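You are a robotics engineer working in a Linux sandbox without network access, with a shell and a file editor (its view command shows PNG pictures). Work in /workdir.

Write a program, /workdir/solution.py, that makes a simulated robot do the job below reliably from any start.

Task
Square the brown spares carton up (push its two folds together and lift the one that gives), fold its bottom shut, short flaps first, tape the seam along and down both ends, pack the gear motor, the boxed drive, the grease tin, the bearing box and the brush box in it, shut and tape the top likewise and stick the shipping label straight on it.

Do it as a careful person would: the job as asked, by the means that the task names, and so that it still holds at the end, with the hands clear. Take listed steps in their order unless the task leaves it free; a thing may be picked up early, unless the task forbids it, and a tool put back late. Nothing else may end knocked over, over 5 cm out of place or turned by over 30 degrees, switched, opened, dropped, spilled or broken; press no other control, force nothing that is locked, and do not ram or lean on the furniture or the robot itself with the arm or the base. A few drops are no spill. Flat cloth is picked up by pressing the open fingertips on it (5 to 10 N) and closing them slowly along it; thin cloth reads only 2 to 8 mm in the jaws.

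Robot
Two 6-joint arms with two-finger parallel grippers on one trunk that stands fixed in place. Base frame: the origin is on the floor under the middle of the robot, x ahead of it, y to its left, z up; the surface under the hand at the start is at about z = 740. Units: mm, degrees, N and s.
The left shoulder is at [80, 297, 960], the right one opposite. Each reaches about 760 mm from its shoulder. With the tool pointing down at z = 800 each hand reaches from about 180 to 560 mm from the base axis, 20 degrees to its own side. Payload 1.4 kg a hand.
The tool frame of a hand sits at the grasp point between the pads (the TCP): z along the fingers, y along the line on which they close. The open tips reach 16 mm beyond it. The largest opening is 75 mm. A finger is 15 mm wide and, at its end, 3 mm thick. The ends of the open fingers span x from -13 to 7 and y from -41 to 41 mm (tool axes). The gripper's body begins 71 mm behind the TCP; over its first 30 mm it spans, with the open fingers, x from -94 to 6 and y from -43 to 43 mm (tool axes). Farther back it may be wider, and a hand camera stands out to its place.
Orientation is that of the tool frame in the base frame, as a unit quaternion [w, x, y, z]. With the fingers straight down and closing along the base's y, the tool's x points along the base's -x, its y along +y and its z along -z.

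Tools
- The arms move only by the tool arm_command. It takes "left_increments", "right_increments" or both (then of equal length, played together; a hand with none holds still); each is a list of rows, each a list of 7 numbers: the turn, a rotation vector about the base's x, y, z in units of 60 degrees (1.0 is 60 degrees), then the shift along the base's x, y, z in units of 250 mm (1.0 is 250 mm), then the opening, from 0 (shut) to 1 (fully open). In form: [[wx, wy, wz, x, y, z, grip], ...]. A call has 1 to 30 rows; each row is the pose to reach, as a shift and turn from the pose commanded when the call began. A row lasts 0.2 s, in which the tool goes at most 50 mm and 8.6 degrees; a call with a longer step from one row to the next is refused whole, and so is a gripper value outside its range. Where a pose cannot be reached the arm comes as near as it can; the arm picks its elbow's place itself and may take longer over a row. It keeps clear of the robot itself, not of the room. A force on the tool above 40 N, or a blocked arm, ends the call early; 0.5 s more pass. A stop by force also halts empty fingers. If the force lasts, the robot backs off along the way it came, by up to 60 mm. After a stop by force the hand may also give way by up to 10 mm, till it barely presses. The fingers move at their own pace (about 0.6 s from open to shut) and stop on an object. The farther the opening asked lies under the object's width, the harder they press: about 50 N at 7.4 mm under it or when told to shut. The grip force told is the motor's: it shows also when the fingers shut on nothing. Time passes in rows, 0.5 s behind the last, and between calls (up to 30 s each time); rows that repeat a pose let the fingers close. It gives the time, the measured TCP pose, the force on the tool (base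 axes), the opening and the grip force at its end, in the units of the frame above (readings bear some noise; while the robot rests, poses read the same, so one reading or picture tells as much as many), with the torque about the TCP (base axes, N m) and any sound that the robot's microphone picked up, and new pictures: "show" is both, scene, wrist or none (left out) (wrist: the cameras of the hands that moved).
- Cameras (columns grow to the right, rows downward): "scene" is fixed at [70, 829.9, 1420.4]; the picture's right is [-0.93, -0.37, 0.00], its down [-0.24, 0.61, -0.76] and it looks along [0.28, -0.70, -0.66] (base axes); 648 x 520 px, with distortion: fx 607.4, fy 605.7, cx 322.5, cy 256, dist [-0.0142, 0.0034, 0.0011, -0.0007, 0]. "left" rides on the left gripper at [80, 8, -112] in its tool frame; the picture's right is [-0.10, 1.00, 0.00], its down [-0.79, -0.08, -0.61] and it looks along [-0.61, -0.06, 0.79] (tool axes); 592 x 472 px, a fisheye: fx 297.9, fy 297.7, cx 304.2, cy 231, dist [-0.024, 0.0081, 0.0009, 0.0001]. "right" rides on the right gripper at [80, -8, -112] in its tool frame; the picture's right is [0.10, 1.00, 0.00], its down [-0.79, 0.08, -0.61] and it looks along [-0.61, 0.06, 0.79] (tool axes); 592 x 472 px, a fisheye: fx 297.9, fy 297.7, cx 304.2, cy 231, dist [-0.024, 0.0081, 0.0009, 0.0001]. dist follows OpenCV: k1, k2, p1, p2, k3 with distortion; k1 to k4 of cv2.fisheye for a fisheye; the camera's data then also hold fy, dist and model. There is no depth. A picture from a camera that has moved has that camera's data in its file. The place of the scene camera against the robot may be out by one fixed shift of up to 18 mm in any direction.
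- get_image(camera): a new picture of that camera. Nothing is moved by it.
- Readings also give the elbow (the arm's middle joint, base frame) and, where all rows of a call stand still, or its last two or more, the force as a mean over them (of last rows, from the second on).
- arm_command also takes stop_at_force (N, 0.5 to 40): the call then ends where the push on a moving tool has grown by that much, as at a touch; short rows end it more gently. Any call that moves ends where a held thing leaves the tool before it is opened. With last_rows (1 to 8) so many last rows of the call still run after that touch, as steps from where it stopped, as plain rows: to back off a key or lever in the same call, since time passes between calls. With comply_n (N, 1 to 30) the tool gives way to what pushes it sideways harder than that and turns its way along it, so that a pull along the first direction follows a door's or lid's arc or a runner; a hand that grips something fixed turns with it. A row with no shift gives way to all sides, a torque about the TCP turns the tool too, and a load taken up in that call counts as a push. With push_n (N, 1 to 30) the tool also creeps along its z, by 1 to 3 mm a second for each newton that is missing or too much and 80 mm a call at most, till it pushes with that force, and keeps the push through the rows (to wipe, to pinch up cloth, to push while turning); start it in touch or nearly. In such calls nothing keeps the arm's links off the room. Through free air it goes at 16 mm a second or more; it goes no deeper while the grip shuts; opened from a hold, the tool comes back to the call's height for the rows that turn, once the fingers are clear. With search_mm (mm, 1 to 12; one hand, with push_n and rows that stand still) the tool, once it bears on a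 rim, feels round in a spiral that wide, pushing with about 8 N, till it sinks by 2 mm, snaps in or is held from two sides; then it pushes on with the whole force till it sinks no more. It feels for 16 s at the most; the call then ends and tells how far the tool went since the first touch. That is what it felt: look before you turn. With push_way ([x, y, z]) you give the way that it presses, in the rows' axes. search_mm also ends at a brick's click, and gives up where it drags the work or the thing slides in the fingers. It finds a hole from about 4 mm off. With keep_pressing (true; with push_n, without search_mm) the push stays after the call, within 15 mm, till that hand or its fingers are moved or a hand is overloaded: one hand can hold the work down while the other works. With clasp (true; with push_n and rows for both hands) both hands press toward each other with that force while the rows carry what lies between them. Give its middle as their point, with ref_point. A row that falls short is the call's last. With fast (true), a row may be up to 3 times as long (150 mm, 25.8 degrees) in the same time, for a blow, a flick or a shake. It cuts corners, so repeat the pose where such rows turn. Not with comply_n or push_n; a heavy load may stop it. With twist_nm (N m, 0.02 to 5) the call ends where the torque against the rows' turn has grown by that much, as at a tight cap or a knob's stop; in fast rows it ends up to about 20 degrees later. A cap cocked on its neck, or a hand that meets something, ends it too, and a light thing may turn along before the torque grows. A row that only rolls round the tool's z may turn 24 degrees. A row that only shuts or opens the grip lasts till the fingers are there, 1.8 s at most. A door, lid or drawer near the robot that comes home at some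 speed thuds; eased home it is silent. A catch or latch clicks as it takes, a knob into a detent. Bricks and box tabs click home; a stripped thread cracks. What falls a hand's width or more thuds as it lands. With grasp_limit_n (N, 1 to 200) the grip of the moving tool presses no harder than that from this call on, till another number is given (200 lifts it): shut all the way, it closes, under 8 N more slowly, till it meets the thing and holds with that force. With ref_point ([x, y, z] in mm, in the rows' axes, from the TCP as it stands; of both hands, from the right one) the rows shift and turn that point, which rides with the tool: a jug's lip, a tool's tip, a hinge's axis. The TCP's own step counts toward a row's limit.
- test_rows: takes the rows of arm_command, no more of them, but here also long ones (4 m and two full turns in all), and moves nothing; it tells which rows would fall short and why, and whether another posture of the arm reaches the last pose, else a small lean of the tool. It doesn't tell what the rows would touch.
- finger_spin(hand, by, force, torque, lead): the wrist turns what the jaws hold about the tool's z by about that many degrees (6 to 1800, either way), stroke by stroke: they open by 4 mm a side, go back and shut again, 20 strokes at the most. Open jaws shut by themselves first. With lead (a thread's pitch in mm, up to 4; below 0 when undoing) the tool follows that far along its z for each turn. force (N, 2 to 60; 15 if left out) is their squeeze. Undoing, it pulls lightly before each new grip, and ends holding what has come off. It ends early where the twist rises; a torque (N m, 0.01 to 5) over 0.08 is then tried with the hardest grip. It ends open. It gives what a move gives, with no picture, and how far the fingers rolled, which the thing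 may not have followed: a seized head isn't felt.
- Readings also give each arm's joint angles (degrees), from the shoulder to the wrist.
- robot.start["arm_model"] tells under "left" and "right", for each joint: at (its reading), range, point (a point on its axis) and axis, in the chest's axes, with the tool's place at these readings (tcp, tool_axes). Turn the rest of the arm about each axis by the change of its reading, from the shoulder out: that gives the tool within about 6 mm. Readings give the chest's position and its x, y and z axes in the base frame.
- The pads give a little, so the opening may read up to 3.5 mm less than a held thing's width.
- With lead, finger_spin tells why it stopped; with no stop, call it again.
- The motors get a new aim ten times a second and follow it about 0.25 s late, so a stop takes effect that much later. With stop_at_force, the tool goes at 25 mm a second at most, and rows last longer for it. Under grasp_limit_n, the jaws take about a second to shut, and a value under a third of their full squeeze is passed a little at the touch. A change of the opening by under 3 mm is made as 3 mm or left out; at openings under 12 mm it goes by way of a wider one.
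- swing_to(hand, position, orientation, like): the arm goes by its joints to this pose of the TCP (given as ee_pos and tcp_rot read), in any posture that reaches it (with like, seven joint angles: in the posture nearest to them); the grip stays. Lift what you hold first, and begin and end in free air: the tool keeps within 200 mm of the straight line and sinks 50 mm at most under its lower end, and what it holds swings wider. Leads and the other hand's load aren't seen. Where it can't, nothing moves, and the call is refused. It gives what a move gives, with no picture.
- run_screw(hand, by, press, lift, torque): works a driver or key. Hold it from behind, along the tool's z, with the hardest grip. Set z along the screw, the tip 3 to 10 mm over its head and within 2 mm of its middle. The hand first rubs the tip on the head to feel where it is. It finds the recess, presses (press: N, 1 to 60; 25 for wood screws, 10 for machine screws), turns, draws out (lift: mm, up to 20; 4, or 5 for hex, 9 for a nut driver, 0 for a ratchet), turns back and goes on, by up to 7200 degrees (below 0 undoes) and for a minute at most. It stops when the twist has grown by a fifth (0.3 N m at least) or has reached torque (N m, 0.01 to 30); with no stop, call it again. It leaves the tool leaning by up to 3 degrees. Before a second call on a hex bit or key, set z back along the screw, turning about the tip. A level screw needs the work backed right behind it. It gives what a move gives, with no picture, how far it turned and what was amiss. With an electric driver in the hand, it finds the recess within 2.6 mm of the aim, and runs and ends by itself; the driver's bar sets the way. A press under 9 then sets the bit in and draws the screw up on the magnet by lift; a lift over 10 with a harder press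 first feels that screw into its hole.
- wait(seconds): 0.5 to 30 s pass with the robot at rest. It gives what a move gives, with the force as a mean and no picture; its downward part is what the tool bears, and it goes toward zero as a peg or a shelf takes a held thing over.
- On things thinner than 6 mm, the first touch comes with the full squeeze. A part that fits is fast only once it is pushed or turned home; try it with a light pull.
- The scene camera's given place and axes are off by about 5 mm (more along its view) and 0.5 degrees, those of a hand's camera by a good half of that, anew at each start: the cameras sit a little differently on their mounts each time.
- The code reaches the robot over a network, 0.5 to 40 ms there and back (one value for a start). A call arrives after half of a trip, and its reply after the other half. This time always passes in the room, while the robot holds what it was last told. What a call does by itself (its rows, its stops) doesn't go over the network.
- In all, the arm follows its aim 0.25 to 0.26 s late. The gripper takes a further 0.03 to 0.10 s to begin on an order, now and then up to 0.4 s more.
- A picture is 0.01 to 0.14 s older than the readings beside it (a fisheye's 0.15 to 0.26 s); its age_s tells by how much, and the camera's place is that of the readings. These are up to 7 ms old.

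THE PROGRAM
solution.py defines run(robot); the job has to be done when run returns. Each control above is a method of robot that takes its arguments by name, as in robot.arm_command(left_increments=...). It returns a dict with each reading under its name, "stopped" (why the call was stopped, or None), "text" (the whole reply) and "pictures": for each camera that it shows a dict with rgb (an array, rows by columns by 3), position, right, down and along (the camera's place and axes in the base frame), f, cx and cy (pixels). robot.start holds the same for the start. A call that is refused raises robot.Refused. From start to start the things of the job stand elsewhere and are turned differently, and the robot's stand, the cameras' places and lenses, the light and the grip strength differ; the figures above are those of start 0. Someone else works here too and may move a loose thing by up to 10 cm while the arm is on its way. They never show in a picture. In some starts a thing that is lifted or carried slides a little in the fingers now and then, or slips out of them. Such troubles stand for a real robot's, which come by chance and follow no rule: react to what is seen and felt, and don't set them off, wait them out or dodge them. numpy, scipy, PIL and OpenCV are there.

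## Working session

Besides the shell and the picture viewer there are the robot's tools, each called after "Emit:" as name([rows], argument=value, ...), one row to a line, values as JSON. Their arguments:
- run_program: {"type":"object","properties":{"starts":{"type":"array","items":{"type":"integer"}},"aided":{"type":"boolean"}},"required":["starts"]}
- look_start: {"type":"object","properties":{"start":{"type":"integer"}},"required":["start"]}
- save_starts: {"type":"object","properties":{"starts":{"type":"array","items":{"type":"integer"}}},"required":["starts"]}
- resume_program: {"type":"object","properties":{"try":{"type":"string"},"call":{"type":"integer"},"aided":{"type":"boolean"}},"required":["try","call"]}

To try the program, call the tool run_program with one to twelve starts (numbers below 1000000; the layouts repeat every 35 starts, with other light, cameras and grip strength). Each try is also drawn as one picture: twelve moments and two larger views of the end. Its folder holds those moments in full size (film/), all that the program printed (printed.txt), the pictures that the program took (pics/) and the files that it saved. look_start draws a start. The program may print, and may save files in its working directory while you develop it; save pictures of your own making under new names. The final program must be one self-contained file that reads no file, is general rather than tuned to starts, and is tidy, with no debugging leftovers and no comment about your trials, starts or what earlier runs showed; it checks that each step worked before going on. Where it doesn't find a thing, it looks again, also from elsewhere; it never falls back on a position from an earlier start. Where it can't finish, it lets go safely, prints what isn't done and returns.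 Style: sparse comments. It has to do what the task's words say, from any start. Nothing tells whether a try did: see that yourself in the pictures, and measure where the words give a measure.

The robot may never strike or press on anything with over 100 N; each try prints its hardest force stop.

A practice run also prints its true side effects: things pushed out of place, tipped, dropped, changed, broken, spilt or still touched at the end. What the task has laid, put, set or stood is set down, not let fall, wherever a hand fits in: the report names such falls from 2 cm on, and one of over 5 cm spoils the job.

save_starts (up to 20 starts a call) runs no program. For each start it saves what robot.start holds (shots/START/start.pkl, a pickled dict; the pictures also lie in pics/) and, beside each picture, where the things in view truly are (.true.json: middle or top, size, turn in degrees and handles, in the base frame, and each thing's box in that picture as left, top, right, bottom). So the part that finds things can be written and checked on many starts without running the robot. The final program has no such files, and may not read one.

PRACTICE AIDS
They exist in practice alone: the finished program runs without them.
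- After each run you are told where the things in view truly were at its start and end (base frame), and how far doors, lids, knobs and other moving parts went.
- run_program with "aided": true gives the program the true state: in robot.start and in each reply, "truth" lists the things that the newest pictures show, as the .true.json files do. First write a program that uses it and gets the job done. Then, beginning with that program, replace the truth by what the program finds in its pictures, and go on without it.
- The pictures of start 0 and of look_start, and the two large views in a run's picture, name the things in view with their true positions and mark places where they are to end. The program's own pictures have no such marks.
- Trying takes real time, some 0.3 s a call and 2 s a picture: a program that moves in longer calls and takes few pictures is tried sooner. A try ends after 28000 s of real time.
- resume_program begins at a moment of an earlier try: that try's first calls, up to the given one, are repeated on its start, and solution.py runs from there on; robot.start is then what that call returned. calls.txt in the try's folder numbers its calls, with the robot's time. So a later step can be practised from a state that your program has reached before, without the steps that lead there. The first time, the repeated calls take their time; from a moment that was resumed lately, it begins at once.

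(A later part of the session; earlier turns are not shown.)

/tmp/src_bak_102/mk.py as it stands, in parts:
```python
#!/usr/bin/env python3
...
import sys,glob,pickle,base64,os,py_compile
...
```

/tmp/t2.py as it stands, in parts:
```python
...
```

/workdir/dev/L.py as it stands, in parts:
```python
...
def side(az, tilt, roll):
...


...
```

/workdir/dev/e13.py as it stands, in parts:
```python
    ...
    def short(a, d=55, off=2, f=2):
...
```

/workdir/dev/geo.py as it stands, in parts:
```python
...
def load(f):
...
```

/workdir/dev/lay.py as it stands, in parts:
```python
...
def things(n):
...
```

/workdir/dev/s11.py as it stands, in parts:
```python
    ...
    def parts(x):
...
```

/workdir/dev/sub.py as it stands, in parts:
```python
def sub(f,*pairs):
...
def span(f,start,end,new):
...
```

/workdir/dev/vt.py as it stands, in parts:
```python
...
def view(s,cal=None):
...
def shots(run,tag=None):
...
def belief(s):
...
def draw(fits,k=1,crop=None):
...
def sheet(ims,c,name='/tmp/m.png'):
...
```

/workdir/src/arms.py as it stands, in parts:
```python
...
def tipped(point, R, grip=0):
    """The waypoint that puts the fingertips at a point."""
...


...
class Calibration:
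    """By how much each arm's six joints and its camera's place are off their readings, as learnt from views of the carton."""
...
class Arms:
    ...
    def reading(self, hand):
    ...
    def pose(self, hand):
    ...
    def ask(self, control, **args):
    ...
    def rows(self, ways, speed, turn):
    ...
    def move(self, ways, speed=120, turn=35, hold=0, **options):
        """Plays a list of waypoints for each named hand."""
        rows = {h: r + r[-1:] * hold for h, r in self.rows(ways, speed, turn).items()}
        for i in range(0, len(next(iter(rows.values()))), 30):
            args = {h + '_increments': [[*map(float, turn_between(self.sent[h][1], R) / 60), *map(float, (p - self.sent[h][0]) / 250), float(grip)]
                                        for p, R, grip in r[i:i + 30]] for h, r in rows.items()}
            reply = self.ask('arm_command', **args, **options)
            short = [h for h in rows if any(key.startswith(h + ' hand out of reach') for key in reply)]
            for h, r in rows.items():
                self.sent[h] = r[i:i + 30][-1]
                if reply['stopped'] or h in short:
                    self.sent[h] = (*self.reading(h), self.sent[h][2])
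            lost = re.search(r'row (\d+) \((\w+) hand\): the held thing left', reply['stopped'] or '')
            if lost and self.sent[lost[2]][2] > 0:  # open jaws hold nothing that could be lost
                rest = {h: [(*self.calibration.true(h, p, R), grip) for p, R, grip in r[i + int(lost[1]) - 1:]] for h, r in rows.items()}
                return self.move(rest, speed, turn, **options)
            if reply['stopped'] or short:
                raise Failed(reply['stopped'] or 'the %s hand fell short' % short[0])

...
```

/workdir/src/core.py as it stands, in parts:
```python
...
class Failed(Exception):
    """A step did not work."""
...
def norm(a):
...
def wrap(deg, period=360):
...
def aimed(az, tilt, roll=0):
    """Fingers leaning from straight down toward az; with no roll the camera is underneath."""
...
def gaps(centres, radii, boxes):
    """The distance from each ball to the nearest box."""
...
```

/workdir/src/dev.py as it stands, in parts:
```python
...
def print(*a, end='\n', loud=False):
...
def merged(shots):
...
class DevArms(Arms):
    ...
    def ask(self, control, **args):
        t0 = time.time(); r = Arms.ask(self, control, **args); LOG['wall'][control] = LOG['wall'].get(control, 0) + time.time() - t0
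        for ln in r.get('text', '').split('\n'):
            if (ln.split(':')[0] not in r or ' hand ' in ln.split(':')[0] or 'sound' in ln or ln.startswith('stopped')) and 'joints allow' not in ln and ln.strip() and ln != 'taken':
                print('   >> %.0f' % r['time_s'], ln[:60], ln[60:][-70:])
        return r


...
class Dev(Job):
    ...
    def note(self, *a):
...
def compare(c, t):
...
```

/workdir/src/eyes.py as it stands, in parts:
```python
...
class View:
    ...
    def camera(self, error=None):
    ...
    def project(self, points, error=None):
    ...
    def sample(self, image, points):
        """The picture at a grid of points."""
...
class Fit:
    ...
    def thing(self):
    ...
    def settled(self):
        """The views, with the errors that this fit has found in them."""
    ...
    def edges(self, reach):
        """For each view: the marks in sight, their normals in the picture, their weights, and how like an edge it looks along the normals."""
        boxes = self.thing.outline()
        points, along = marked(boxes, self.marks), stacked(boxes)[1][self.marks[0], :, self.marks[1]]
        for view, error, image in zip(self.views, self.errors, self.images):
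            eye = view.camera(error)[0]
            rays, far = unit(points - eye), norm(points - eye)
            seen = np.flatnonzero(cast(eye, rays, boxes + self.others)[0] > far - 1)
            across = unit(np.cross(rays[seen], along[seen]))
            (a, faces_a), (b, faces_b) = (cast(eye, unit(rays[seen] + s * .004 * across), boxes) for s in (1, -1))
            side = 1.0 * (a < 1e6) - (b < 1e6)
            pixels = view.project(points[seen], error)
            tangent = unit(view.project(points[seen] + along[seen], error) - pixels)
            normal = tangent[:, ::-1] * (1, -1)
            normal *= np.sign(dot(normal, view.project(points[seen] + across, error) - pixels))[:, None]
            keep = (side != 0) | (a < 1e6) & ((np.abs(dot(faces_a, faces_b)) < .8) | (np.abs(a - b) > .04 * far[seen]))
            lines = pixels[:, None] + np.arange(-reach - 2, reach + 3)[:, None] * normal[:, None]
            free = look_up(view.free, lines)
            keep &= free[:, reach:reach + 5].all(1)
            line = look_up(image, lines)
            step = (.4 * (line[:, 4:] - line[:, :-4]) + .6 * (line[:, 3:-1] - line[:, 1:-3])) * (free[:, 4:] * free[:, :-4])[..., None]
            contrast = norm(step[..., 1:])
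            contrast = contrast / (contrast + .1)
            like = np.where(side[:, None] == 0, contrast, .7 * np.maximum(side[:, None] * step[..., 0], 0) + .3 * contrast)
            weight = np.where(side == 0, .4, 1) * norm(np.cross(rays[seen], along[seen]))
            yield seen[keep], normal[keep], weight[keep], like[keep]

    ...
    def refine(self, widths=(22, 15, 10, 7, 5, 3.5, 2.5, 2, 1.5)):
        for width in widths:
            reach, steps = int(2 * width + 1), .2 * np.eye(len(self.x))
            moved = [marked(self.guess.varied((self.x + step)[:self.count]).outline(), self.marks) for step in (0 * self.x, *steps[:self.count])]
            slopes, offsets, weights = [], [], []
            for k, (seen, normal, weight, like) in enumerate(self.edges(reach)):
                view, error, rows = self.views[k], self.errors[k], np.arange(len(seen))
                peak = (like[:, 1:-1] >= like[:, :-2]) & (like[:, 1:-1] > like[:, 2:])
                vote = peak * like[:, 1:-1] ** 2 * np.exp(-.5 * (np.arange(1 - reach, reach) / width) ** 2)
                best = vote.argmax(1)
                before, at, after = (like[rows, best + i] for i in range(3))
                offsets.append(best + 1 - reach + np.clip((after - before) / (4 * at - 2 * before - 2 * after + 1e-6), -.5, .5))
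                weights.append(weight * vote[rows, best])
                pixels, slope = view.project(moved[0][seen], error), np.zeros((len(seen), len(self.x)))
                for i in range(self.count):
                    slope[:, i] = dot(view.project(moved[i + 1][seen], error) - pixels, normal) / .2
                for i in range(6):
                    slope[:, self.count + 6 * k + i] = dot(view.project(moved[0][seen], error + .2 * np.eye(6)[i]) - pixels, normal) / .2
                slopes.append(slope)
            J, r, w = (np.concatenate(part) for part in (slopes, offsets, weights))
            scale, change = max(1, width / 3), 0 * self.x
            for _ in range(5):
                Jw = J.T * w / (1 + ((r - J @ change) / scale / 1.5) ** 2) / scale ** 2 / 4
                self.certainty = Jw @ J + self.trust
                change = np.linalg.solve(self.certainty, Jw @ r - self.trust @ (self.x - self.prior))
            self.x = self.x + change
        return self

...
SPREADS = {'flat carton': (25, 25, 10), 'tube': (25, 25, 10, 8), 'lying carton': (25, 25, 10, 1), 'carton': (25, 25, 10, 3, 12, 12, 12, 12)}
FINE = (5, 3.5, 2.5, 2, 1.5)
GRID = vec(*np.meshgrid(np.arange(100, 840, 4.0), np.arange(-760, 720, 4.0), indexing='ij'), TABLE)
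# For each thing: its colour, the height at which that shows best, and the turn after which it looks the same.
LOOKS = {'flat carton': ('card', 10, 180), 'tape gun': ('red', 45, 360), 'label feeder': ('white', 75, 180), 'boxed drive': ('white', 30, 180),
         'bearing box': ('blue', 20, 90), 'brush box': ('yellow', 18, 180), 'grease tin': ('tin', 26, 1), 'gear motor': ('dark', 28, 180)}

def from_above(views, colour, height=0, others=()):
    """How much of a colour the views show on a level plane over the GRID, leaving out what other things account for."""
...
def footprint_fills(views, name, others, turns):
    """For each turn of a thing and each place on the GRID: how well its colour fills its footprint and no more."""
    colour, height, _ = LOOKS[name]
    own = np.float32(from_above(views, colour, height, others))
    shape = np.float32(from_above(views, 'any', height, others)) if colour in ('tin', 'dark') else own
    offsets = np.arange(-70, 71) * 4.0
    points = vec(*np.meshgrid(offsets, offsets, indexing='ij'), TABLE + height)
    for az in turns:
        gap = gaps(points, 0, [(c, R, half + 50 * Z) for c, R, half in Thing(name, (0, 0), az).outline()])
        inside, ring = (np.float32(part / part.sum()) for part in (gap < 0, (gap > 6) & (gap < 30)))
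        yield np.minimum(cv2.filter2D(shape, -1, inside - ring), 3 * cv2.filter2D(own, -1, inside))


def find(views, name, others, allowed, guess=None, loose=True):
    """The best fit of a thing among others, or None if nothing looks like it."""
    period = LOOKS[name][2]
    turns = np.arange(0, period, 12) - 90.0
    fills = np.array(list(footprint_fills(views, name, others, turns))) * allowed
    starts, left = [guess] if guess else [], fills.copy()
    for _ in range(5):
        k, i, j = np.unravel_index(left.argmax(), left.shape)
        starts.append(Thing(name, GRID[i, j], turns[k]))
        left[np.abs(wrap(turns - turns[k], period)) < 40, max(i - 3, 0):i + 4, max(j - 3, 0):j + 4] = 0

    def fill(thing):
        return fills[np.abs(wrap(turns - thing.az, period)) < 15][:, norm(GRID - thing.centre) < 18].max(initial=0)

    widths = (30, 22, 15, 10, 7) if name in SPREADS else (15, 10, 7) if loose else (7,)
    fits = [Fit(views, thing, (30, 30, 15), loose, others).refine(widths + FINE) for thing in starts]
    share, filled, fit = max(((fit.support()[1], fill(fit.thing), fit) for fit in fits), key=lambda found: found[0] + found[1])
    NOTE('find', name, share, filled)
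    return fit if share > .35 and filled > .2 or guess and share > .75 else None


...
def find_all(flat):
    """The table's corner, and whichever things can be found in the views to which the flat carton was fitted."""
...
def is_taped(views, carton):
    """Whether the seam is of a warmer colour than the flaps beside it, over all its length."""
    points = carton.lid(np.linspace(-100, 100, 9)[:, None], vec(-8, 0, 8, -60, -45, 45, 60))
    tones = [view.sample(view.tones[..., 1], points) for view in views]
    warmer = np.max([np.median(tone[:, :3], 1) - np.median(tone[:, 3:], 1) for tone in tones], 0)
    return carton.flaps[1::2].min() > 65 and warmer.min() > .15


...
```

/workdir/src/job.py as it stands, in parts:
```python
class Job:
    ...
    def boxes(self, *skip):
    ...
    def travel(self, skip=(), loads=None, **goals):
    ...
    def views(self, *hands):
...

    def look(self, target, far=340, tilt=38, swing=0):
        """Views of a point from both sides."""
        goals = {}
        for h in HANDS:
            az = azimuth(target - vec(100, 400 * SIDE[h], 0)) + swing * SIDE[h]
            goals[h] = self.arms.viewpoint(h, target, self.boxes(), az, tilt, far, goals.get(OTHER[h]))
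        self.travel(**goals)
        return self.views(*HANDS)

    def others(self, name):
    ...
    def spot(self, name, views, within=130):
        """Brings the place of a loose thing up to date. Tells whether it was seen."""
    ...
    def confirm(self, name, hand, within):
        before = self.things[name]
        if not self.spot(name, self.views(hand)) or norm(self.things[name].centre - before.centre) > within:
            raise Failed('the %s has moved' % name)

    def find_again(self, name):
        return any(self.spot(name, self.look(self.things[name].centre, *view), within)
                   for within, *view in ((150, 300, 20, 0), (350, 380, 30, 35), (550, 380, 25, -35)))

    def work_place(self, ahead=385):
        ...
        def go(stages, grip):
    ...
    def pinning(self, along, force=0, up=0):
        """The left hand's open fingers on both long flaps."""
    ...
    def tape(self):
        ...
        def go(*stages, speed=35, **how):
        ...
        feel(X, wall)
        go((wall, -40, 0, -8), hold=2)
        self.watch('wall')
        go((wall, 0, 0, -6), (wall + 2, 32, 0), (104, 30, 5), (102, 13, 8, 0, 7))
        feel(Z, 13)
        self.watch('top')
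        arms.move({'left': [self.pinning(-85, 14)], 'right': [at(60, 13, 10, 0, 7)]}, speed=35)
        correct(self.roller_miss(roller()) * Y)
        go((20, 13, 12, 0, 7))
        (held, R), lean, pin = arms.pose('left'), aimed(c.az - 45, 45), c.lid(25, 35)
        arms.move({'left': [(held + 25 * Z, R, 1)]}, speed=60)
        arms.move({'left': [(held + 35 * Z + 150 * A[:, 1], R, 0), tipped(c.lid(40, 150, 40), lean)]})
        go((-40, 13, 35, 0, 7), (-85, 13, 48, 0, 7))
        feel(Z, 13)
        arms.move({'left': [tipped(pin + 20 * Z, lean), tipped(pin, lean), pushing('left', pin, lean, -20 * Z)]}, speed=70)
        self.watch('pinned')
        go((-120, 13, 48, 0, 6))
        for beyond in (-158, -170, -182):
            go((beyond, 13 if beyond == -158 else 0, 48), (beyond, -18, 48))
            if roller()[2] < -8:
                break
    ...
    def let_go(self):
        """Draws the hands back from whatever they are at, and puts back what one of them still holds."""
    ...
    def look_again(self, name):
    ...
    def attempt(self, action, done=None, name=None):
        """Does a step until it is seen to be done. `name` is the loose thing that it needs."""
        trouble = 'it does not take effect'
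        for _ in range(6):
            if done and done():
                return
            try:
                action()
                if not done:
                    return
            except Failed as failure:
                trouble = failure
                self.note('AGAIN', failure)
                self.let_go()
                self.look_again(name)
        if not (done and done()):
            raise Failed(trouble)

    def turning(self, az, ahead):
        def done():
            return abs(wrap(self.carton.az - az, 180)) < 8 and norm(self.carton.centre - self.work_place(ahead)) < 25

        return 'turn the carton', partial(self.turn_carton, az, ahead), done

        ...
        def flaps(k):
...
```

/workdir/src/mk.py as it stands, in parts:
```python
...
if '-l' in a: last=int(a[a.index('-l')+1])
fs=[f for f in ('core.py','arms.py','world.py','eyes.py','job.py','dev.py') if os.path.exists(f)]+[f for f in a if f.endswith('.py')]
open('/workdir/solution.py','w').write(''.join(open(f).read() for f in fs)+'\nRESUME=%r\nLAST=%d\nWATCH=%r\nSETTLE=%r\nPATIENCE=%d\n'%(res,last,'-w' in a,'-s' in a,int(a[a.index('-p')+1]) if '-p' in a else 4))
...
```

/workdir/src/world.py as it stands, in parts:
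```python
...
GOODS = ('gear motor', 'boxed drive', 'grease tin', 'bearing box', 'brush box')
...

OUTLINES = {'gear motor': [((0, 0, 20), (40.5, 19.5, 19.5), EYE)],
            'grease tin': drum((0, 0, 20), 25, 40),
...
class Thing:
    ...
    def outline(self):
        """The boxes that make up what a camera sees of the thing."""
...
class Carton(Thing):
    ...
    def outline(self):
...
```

```bash
cd /workdir/src; cat ../dev/sub.py; cat > /tmp/e.py <<'E'
exec(open('/workdir/dev/sub.py').read())
sub('arms.py',("""            short = [h for h in rows if any(key.startswith(h + ' hand out of reach') for key in reply)]
            for h, r in rows.items():
                self.sent[h] = r[i:i + 30][-1]
                if reply['stopped'] or h in short:
                    self.sent[h] = (*self.reading(h), self.sent[h][2])
""","""            short = next((key for key in reply if 'hand out of reach' in key), None)
            for h, r in rows.items():
                self.sent[h] = r[i:i + 30][-1]
                if reply['stopped'] or short:
                    self.sent[h] = (*self.reading(h), self.sent[h][2])
                if short:  # makes the pose that the robot holds a known one again
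                    self.ask('swing_to', hand=h, position=self.read[h + '_ee_pos'], orientation=self.read[h + '_tcp_rot'], like=self.read[h + '_joint angles'])
"""),("reply['stopped'] or 'the %s hand fell short' % short[0]","reply['stopped'] or short"))
sub('eyes.py',("""            like = np.where(side[:, None] == 0, contrast, .7 * np.maximum(side[:, None] * step[..., 0], 0) + .3 * contrast)
""","""            like = np.where(side[:, None] == 0, contrast, .7 * np.maximum(side[:, None] * step[..., 0], 0) + .3 * contrast)
            like = np.maximum(like, .8 * contrast * (self.guess.name in GREYISH))
"""),("FINE = (5, 3.5, 2.5, 2, 1.5)\n","FINE = (5, 3.5, 2.5, 2, 1.5)\nGREYISH = 'gear motor', 'grease tin'\n"),
("if colour in ('tin', 'dark') else","if name in GREYISH else"),
("carton.flaps[1::2].min() > 65 and","carton.flaps[1::2].mean() > 68 and"))
sub('job.py',("""        go((20, 13, 12, 0, 7))
        (held, R), lean, pin = arms.pose('left'), aimed(c.az - 45, 45), c.lid(25, 35)
        arms.move({'left': [(held + 25 * Z, R, 1)]}, speed=60)
        arms.move({'left': [(held + 35 * Z + 150 * A[:, 1], R, 0), tipped(c.lid(40, 150, 40), lean)]})
""","""        go((32, 13, 12, 0, 7))
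        low, lean, pin = aimed(c.az, 41), aimed(c.az - 45, 45), c.lid(25, 35)
        arms.move({'left': [self.pinning(-85), tipped(c.lid(-90, 10, 24), low, 1)]}, speed=60)
        arms.move({'left': [tipped(c.lid(-90, 150, 35), low), tipped(c.lid(40, 150, 40), lean)]})
"""),("""    def look(self, target, far=340, tilt=38, swing=0):
        \"\"\"Views of a point from both sides.\"\"\"
        goals = {}
        for h in HANDS:
""","""    def look(self, target, far, tilt, swing, hands=HANDS):
        \"\"\"Views of a point, each hand's from its own side.\"\"\"
        goals = {}
        for h in hands:
"""),("""        self.travel(**goals)
        return self.views(*HANDS)
""","""        self.travel(**goals)
        return self.views(*hands)
"""),("""        return any(self.spot(name, self.look(self.things[name].centre, *view), within)
                   for within, *view in ((150, 300, 20, 0), (350, 380, 30, 35), (550, 380, 25, -35)))
""","""        place = self.things[name].centre
        hands = [h for h in HANDS if SIDE[h] * place[1] > -100]
        return any(self.spot(name, self.look(place, *view, hands), within)
                   for within, *view in ((150, 300, 20, 0), (350, 380, 30, 35), (550, 380, 25, -35)))
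"""))
span('job.py',"        trouble = 'it does not take effect'","    def turning(","""        trouble = None
        for _ in range(6):
            try:
                if trouble:
                    self.let_go()
                    self.look_again(name)
                    trouble = None
                if not (done and done()):
                    action()
                if not done or done():
                    return
            except Failed as failure:
                trouble = failure
                self.note('AGAIN', failure)
        raise Failed(trouble or 'it does not take effect')

""")
sub('dev.py',("print('   >> %.0f' % r['time_s'], ln[:60], ln[60:][-70:])","print('   >> %.0f' % r['time_s'], ln[:220])"))
E
python3 /tmp/e.py; grep -n "def attempt" -A22 job.py
cat > ../dev/survtest.py <<'E'
# survtest.py [layouts]: the survey's finding on stored pictures
exec(open('/workdir/dev/vt.py').read())
def NOTE(*a):
    if a[1] in GREYISH: print('  %s %.2f %.2f'%(a[1][:4],a[2],a[3]),end='')
for n in sys.argv[1:] or sorted(int(f.split('survey')[-1][:-4]) for f in glob.glob('/workdir/data/survey*.pkl')):
    S=pickle.load(open('/workdir/data/survey%s.pkl'%n,'rb')); V=[view(s,Calibration()) for s in S]; t=merged(S); print(n,len(S),end=' ')
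    flat=find(V,'flat carton',[],1)
    if flat: corner,things=find_all(flat); print('',corner[:2],*[compare(v,t) for v in things.values()])
    else: print('no flat')
E
cd ..; (python3 dev/survtest.py 0 1 2 3 4 6 > /tmp/s1.txt &  python3 dev/survtest.py 7 8 9 10 11 12 > /tmp/s2.txt; wait); cat /tmp/s1.txt /tmp/s2.txt; python3 /tmp/t2.py
```

```text
def sub(f,*pairs):
    f='/workdir/src/'+f; s=open(f).read()
    for a,b in pairs:
        assert s.count(a)==1,(f,s.count(a),a)
        s=s.replace(a,b)
    open(f,'w').write(s)
def span(f,start,end,new):
    f='/workdir/src/'+f; s=open(f).read(); assert s.count(start)==1,(s.count(start),start)
    a=s.index(start); b=s.index(end,a) if end else len(s)
    open(f,'w').write(s[:a]+new+s[b:])
889:    def attempt(self, action, done=None, name=None):
890-        """Does a step until it is seen to be done. `name` is the loose thing that it needs."""
891-        trouble = None
892-        for _ in range(6):
893-            try:
894-                if trouble:
895-                    self.let_go()
896-                    self.look_again(name)
897-                    trouble = None
898-                if not (done and done()):
899-                    action()
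900-                if not done or done():
901-                    return
902-            except Failed as failure:
903-                trouble = failure
904-                self.note('AGAIN', failure)
905-        raise Failed(trouble or 'it does not take effect')
906-
907-    def turning(self, az, ahead):
908-        def done():
909-            return abs(wrap(self.carton.az - az, 180)) < 8 and norm(self.carton.centre - self.work_place(ahead)) < 25
910-
911-        return 'turn the carton', partial(self.turn_carton, az, ahead), done
0 4   grea 0.99 0.51  gear 0.92 0.71 [ 200. -640.] flat(-9,4,-1) tape(-10,6,1) labe(-7,4,0) boxe(-6,12,-1) bear(-7,6,-2) brus(-9,4,-1) grea(-7,3,0) gear(-11,6,1)
1 4   grea 0.99 0.45  gear 0.85 0.45 [ 236. -684.] flat(-7,4,1) tape(-4,9,2) labe(-12,6,1) boxe(-12,6,1) bear(-15,7,4) brus(-12,7,2) grea(0,8,0) gear(4,11,1)
2 4   grea 0.98 0.38  gear 0.96 0.58 [ 352. -544.] flat(1,-2,0) tape(-4,-1,0) labe(4,-5,-2) boxe(5,-1,-1) bear(5,-2,-5) brus(5,0,0) grea(-4,-2,0) gear(-5,3,1)
3 4   grea 0.98 0.46  gear 0.91 0.50 [ 300. -588.] flat(-11,2,1) tape(-8,3,2) labe(-15,4,0) boxe(-14,5,0) bear(-14,4,1) brus(-14,3,-1) grea(-5,7,0) gear(-9,3,-2)
4 4   grea 0.96 0.37  gear 0.68 0.58 [ 300. -692.] flat(-5,0,0) tape(-6,-1,1) labe(-4,1,-1) boxe(-2,3,1) bear(-5,1,0) brus(-2,-2,-13) grea(-5,-2,0) gear(-40,17,-3)
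6 4   grea 0.99 0.53  gear 0.85 0.66 [ 192. -684.] flat(-3,4,1) tape(0,5,2) labe(-6,4,0) boxe(-5,5,0) bear(-8,6,2) brus(-8,6,1) grea(-3,8,0) gear(4,6,-2)
7 4   grea 0.99 0.51  gear 0.83 0.57 [ 196. -740.] flat(-8,4,0) tape(-11,2,0) labe(-5,2,-1) boxe(-5,5,0) bear(-8,6,1) brus(-6,10,-1) grea(-15,2,0) gear(-13,2,3)
8 4   grea 0.99 0.39  gear 0.83 0.50 [ 356. -704.] flat(-5,-9,-1) tape(-10,-8,0) labe(-2,-13,-2) boxe(2,-5,-1) bear(-2,-7,-2) brus(1,-10,-2) grea(-15,-10,0) gear(-12,-3,-1)
9 4   grea 0.99 0.42  gear 0.88 0.52 [ 348. -588.] flat(-9,1,1) tape(-7,3,1) labe(-11,2,0) boxe(-9,2,1) bear(-11,2,3) brus(-10,3,0) grea(-7,6,0) gear(-4,11,4)
10 4   grea 0.99 0.61  gear 0.94 0.64 [ 296. -640.] flat(-9,2,0) tape(-7,3,1) labe(-12,4,1) boxe(-9,4,2) bear(-11,2,1) brus(-11,4,2) grea(-6,1,0) gear(-9,8,3)
11 4   grea 0.99 0.56  gear 0.87 0.60 [ 256. -644.] flat(-11,4,2) tape(-4,3,1) labe(-19,9,1) boxe(-19,2,1) bear(-23,7,11) brus(-17,5,5) grea(0,2,0) gear(-10,3,0)
12 4   grea 0.99 0.54  gear 0.70 0.37 [ 292. -684.] flat(2,7,2) tape(9,10,3) labe(-8,10,2) boxe(-3,8,2) bear(-4,6,4) brus(-7,8,2) grea(13,7,0) gear(8,37,45)
gear motor (np.float64(9.00085233082626), np.float64(0.6793058439872437)) [  0.3 -10.    0. ] [[ 0.  -0.  -0.  -0.1  0.1  2.8]]
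gear motor (np.float64(7.090672927286921), np.float64(0.6232582893307443)) [-0.3  0.2  0. ] [[-0.1 -0.  -0.  -0.1 -0.1  2.5]]
boxed drive (np.float64(35.39521230020053), np.float64(0.9712511540767802)) [ 4.3 -5.5  0. ] [[-0.2 -0.  -0.  -0.2 -0.3 -6.1]]
boxed drive (np.float64(35.06889435158782), np.float64(0.9710887776362237)) [ 1.1 -0.7  0. ] [[-0.3 -0.1 -0.   0.2 -0.3 -5. ]]
grease tin (np.float64(23.36188713421169), np.float64(0.9592602402152516)) [ 2.4 -5.2  0. ] [[-0.3 -0.1 -0.1 -0.2 -0.   4.5]]
grease tin (np.float64(16.286493437624067), np.float64(0.9561755928210778)) [-0.5 -1.   0. ] [[-0.4 -0.1 -0.  -0.1 -0.1  3.2]]
```

```bash
cd /workdir; cat > /tmp/t3.py <<'E'
exec(open('/workdir/dev/vt.py').read())
def NOTE(*a): pass
ims=[]
for n in sys.argv[1:]:
    S=pickle.load(open('/workdir/data/survey%s.pkl'%n,'rb')); V=[view(s,Calibration()) for s in S]; t=merged(S)
    flat=find(V,'flat carton',[],1); corner,things=find_all(flat); m=things['gear motor']; print(n,m.centre,m.az,t['gear motor'])
    oth=[b for k,v in things.items() if k!='gear motor' for b in v.boxes()]
    f=Fit(V,m,(30,30,15),False,oth); D=draw([f],3)
    for v,im in zip(V,D):
        if v.shot['hand']=='right':
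            p=v.project(m.centre+20*Z); x,y=int((592-p[0])*3),int((472-p[1])*3); cut=lambda im:np.pad(im,((200,200),(200,200),(0,0)))[y+20:y+380,x+20:x+380]
            ims+=[cut(im),cut(cv2.resize(np.uint8(np.dstack([v.colours['any'],v.colours['white'],v.colours['dark']])*255)[::-1,::-1],None,fx=3,fy=3))]
sheet(ims,4)
E
python3 /tmp/t3.py 4 12
```

```text
4 [ 391.7 -427.9  740. ] -30.02135877005368 {'name': 'gear motor', 'centre': [432.0, -445.0, 760.0], 'size': [40.0, 92.0, 40.0], 'yaw': 63.0, 'tilt': 0, 'foot_top_z': [740.0, 780.0]}
12 [ 635.2 -427.3  740. ] 24.245892871892785 {'name': 'gear motor', 'centre': [627.0, -464.0, 760.0], 'size': [40.0, 92.0, 40.0], 'yaw': -111.0, 'tilt': 0, 'foot_top_z': [740.0, 780.0]}
```

View /tmp/m.png

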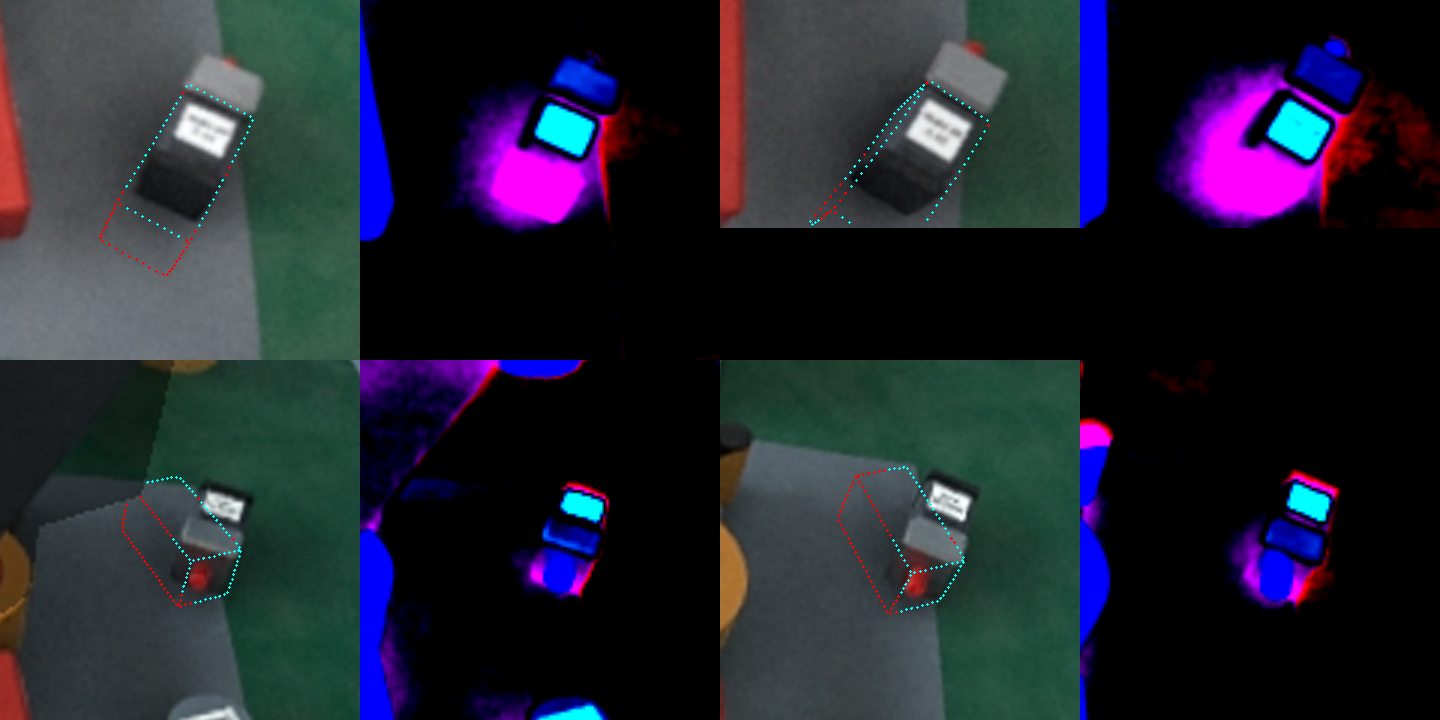

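```bash
cd /workdir; cat > /tmp/t4.py <<'E'
exec(open('/workdir/dev/vt.py').read())
S=[s for s in shots('103_start0')+shots('103_start1') if s['tag']=='confirm/carry' and 'gear motor' in belief(s)['things']]
ims=[]
for s in S[:4]:
    v=view(s); old=belief(s)['things']['gear motor']; f=Fit([v],old,(30,30,15),True).refine((15,10,7)+FINE); m=f.thing; f.settled()
    u,w=np.meshgrid(np.arange(-60,60,.2),np.arange(-32,32,.2))
    im=np.uint8(np.clip(v.sample(v.shot['rgb'],m.at(u,w,38))[...,::-1]*1.6,0,255)).copy()
    for k in range(-60,61,10): cv2.line(im,(int((k+60)*5),0),(int((k+60)*5),12+12*(k==0)),(0,255,255)); cv2.line(im,(0,int((k+32)*5)),(12+12*(k==0),int((k+32)*5)),(0,255,255))
    ims.append(im); print((v.camera()[0]-m.centre)@rot(Z,m.az))
sheet(ims,2)
E
python3 /tmp/t4.py
```

```text
[-66.8  -2.8 236.2]
[-63.3  -4.5 192.1]
[-55.7   4.  235.3]
[-63.3  -6.9 195.2]
```

View /tmp/m.png

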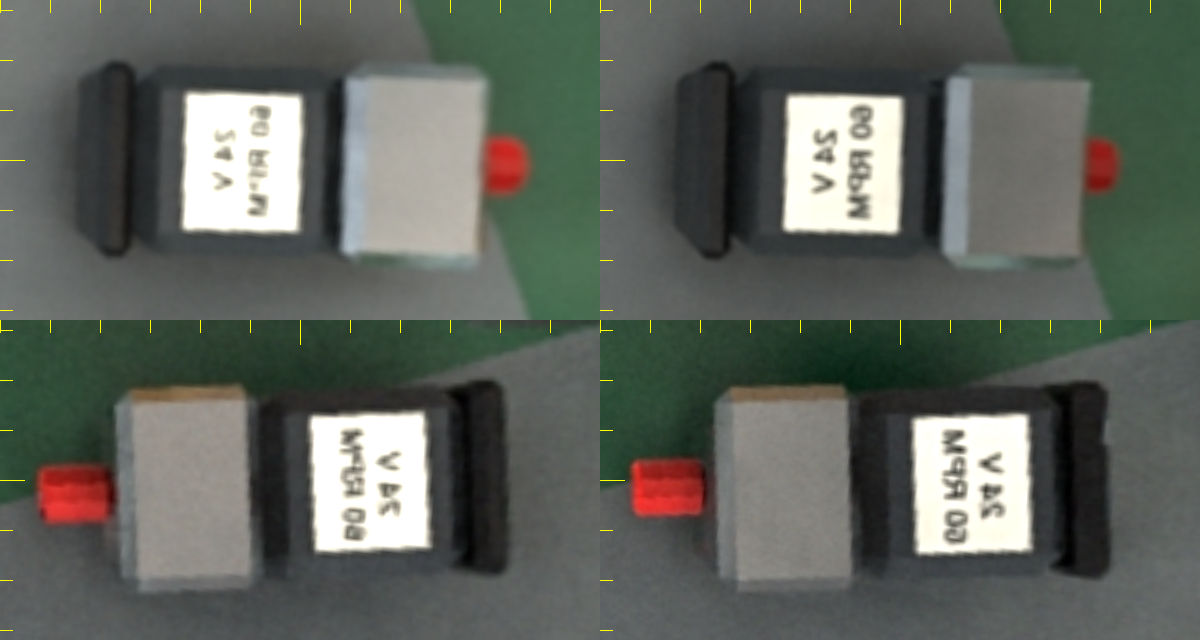

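```bash
cd /workdir/src; cat > /tmp/e.py <<'E'
exec(open('/workdir/dev/sub.py').read())
sub('world.py',("""OUTLINES = {'gear motor': [((0, 0, 20), (40.5, 19.5, 19.5), EYE)],""",
"""OUTLINES = {'gear motor': [((-15.5, 0, 19.5), (23.5, 19, 19), EYE), ((23, 0, 20), (15, 19.5, 19.5), EYE), ((-12, 0, 39), (12, 14, .3), EYE)],"""))
sub('eyes.py',("GREYISH = 'gear motor', 'grease tin'\n","GREYISH = {'gear motor': 'white', 'grease tin': 'any'}  # things that are much like the mat, and what shows their place\n"),
("'gear motor': ('dark', 28, 180)","'gear motor': ('dark', 39, 360)"),
("""            keep = (side != 0) | (a < 1e6) & ((np.abs(dot(faces_a, faces_b)) < .8) | (np.abs(a - b) > .04 * far[seen]))
""","""            keep = (side != 0) | (a < 1e6) & ((np.abs(dot(faces_a, faces_b)) < .8) | (np.abs(a - b) > .04 * far[seen]) | (self.guess.name == 'gear motor'))
"""),
("""    own = np.float32(from_above(views, colour, height, others))
    shape = np.float32(from_above(views, 'any', height, others)) if name in GREYISH else own
""","""    own, shape = (np.float32(from_above(views, c, height, others)) for c in (colour, GREYISH.get(name, colour)))
"""),
("""        gap = gaps(points, 0, [(c, R, half + 50 * Z) for c, R, half in Thing(name, (0, 0), az).outline()])
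        inside, ring = (np.float32(part / part.sum()) for part in (gap < 0, (gap > 6) & (gap < 30)))
        yield np.minimum(cv2.filter2D(shape, -1, inside - ring), 3 * cv2.filter2D(own, -1, inside))
""","""        parts = [(c, R, half + 50 * Z) for c, R, half in Thing(name, (0, 0), az).outline()]
        gap, whole = gaps(points, 0, parts[-1:] if name == 'gear motor' else parts), gaps(points, 0, parts) < 0
        inside, ring, whole = (np.float32(part / part.sum()) for part in (gap < 0, (gap > 6) & (gap < 30), whole))
        yield np.minimum(cv2.filter2D(shape, -1, inside - ring), 4 * cv2.filter2D(own, -1, whole))
"""),
("    for _ in range(5):\n        k, i, j","    for _ in range(12 if name == 'gear motor' else 5):\n        k, i, j"),
("period)) < 40, max","period)) < 30, max"))
E
python3 /tmp/e.py; cd ..; time (python3 dev/survtest.py 0 1 2 3 4 6 > /tmp/s1.txt &  python3 dev/survtest.py 7 8 9 10 11 12 > /tmp/s2.txt; wait); cat /tmp/s1.txt /tmp/s2.txt
cat > /tmp/t2.py <<'E'
exec(open('/workdir/dev/vt.py').read())
def NOTE(*a): print(*a,end=' ')
for s in [s for s in shots('103_start0')+shots('103_start1') if s['tag']=='confirm/carry']:
    b=belief(s); v=view(s); name=[g for g in GOODS if g in b['things']][0]; old=b['things'][name]
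    oth=[x for k,t in b['things'].items() if k!=name for x in t.boxes()]; t0=time.time()
    f=find([v],name,oth,norm(GRID-old.centre)<130,old); print(f and (f.thing.centre-old.centre,round(f.thing.az-old.az)),round(time.time()-t0,1))
E
python3 /tmp/t2.py
```

```text
0 4   grea 0.99 0.57  gear 0.96 0.73 [ 200. -640.] flat(-9,4,-1) tape(-10,6,1) labe(-7,4,0) boxe(-6,12,-1) bear(-7,6,-2) brus(-9,4,-1) grea(-7,3,0) gear(-10,8,1)
1 4   grea 0.99 0.45  gear 0.92 0.75 [ 236. -684.] flat(-7,4,1) tape(-4,9,2) labe(-12,6,1) boxe(-12,6,1) bear(-15,7,4) brus(-12,7,1) grea(0,8,0) gear(5,10,4)
2 4   grea 0.98 0.39  gear 0.95 0.74 [ 352. -544.] flat(1,-2,0) tape(-4,-1,0) labe(4,-5,-2) boxe(5,-1,-1) bear(3,-3,-14) brus(5,0,0) grea(-4,-2,0) gear(-5,5,0)
3 4   grea 0.96 0.46  gear 0.94 0.77 [ 300. -588.] flat(-11,2,1) tape(-8,3,2) labe(-15,4,0) boxe(-14,5,0) bear(-14,4,0) brus(-14,3,1) grea(-3,6,0) gear(-10,3,-2)
4 4   grea 0.97 0.38  gear 0.95 0.73 [ 300. -692.] flat(-5,0,0) tape(-6,-1,1) labe(-4,1,-1) boxe(-2,3,1) bear(-5,1,-4) brus(-5,0,2) grea(-7,2,0) gear(-12,1,-2)
6 4   grea 0.99 0.54  gear 0.91 0.68 [ 192. -684.] flat(-3,4,1) tape(0,5,2) labe(-6,4,0) boxe(-5,5,0) bear(-8,6,1) brus(-8,6,0) grea(-3,8,0) gear(7,5,-1)
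7 4   grea 0.99 0.51  gear 0.89 0.70 [ 196. -740.] flat(-8,4,0) tape(-11,2,0) labe(-5,2,-1) boxe(-5,5,0) bear(-8,6,1) brus(-6,10,-1) grea(-15,2,0) gear(-13,-2,4)
8 4   grea 0.99 0.39  gear 0.91 0.59 [ 356. -704.] flat(-5,-9,-1) tape(-10,-8,0) labe(-2,-13,-2) boxe(2,-5,-2) bear(-2,-7,-2) brus(1,-10,-2) grea(-15,-10,0) gear(-10,-4,1)
9 4   grea 0.99 0.42  gear 0.93 0.74 [ 348. -588.] flat(-9,1,1) tape(-7,3,1) labe(-11,2,0) boxe(-9,2,1) bear(-11,2,3) brus(-10,3,0) grea(-8,7,0) gear(-2,8,2)
10 4   grea 0.99 0.65  gear 0.98 0.67 [ 296. -640.] flat(-9,2,0) tape(-7,3,1) labe(-12,4,1) boxe(-9,4,-1) bear(-11,2,1) brus(-11,4,2) grea(-6,1,0) gear(-9,9,0)
11 4   grea 0.99 0.59  gear 0.95 0.62 [ 256. -644.] flat(-11,4,2) tape(-4,3,1) labe(-19,9,1) boxe(-19,2,1) bear(-23,7,11) brus(-17,5,5) grea(1,2,0) gear(-6,1,2)
12 4   grea 0.99 0.55  gear 0.80 0.33 [ 292. -684.] flat(2,7,2) tape(9,10,3) labe(-8,10,2) boxe(-3,8,2) bear(-4,5,5) brus(-7,8,2) grea(13,7,0) gear(14,6,24)
find gear motor 0.8273326466568114 0.7532056 (array([  0.9, -10.3,   0. ]), -1) 0.6
find gear motor 0.79582122857227 0.6799166 (array([1.2, 0.2, 0. ]), 4) 0.6
find boxed drive 0.9712513004332385 0.86942023 (array([ 4.2, -5.2,  0. ]), 0) 0.2
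find boxed drive 0.9710887817721118 0.85112184 (array([ 1.1, -0.7,  0. ]), 0) 0.3
find grease tin 0.9592602402152516 3.2845107e-21 (array([ 2.4, -5.2,  0. ]), 4) 0.2
find grease tin 0.9561755928210778 0.0 (array([-0.5, -1. ,  0. ]), 0) 0.2
find gear motor 0.8301756180259633 0.76982737 (array([ 2.3, -7.8,  0. ]), 176) 0.6
find gear motor 0.8038212775941463 0.7211306 (array([2.3, 0.7, 0. ]), 179) 0.6
find boxed drive 0.9712633793618848 0.8031551 (array([-0.8,  1.8,  0. ]), 0) 0.2
find boxed drive 0.9711346424334121 0.7648236 (array([-0. , -1.2,  0. ]), 0) 0.2
find grease tin 0.9672341123768554 0.15153489 (array([ 5.7, -6.5,  0. ]), 8) 0.2
find grease tin 0.8548344294060224 0.3012869 (array([-0.6, -1.5,  0. ]), -5) 0.3
find bearing box 0.9656006681039442 0.5770864 (array([-1.9,  2.8,  0. ]), -1) 0.2
find bearing box 0.9236797623998166 0.59121364 (array([-0. ,  0.3,  0. ]), 0) 0.2
find brush box 0.9301223491251657 0.6206259 (array([-2.1,  7.3,  0. ]), 1) 0.3
find brush box 0.9605626142211957 0.5964809 (array([-0.1, -1.9,  0. ]), 1) 0.3
real	0m29.469s
user	0m56.964s
sys	0m1.029s
```

```bash
cd /workdir/src; cat > /tmp/e.py <<'E'
exec(open('/workdir/dev/sub.py').read())
sub('job.py',("""        if not self.spot(name, self.views(hand)) or norm(self.things[name].centre - before.centre) > within:
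            raise Failed('the %s has moved' % name)
""","""        seen, now = self.spot(name, self.views(hand)), self.things[name]
        if not seen or norm(now.centre - before.centre) > within or abs(wrap(now.az - before.az, 180)) > 18:
            raise Failed('the %s is not where it was' % name)
"""))
E
python3 /tmp/e.py; ./mk.py -w -p 5; cd ..; python3 dev/dry.py 1 | grep -v '^  ' | tail -32 | tr '\n' ' '
```

```text
== start 1 [0] look round t=0 [1] square the carton t=2 [2] stand the carton up t=49 [3] fold the short bottom flaps t=73 [4] turn the carton t=93 [5] make the gun ready t=111 [6] start a long bottom flap t=127 [7] fold the long bottom flaps t=158 [8] tape the bottom t=178 [9] lay the carton down t=281 [10] set the carton upright t=297 [11] turn the carton t=318 [12] spread the short flaps t=335 [13] pack the gear motor t=350 [14] pack the boxed drive t=377 [15] pack the grease tin t=405 [16] pack the bearing box t=430 [17] pack the brush box t=454 [18] fold the short top flaps t=479 [19] turn the carton t=502 [20] make the gun ready t=519 [21] start a long top flap t=519 [22] fold the long top flaps t=546 [23] tape the top t=564 [24] stick the label on t=662 [25] rub the label down t=691 [26] put the gun back t=727 [27] clear the hands t=747 offsets [0. 0. 0. 0. 0. 0. 0. 0. 0.] [0. 0. 0. 0. 0. 0. 0. 0. 0.] wall {'arm_command': 0, 'wait': 0} cpu 22 
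```

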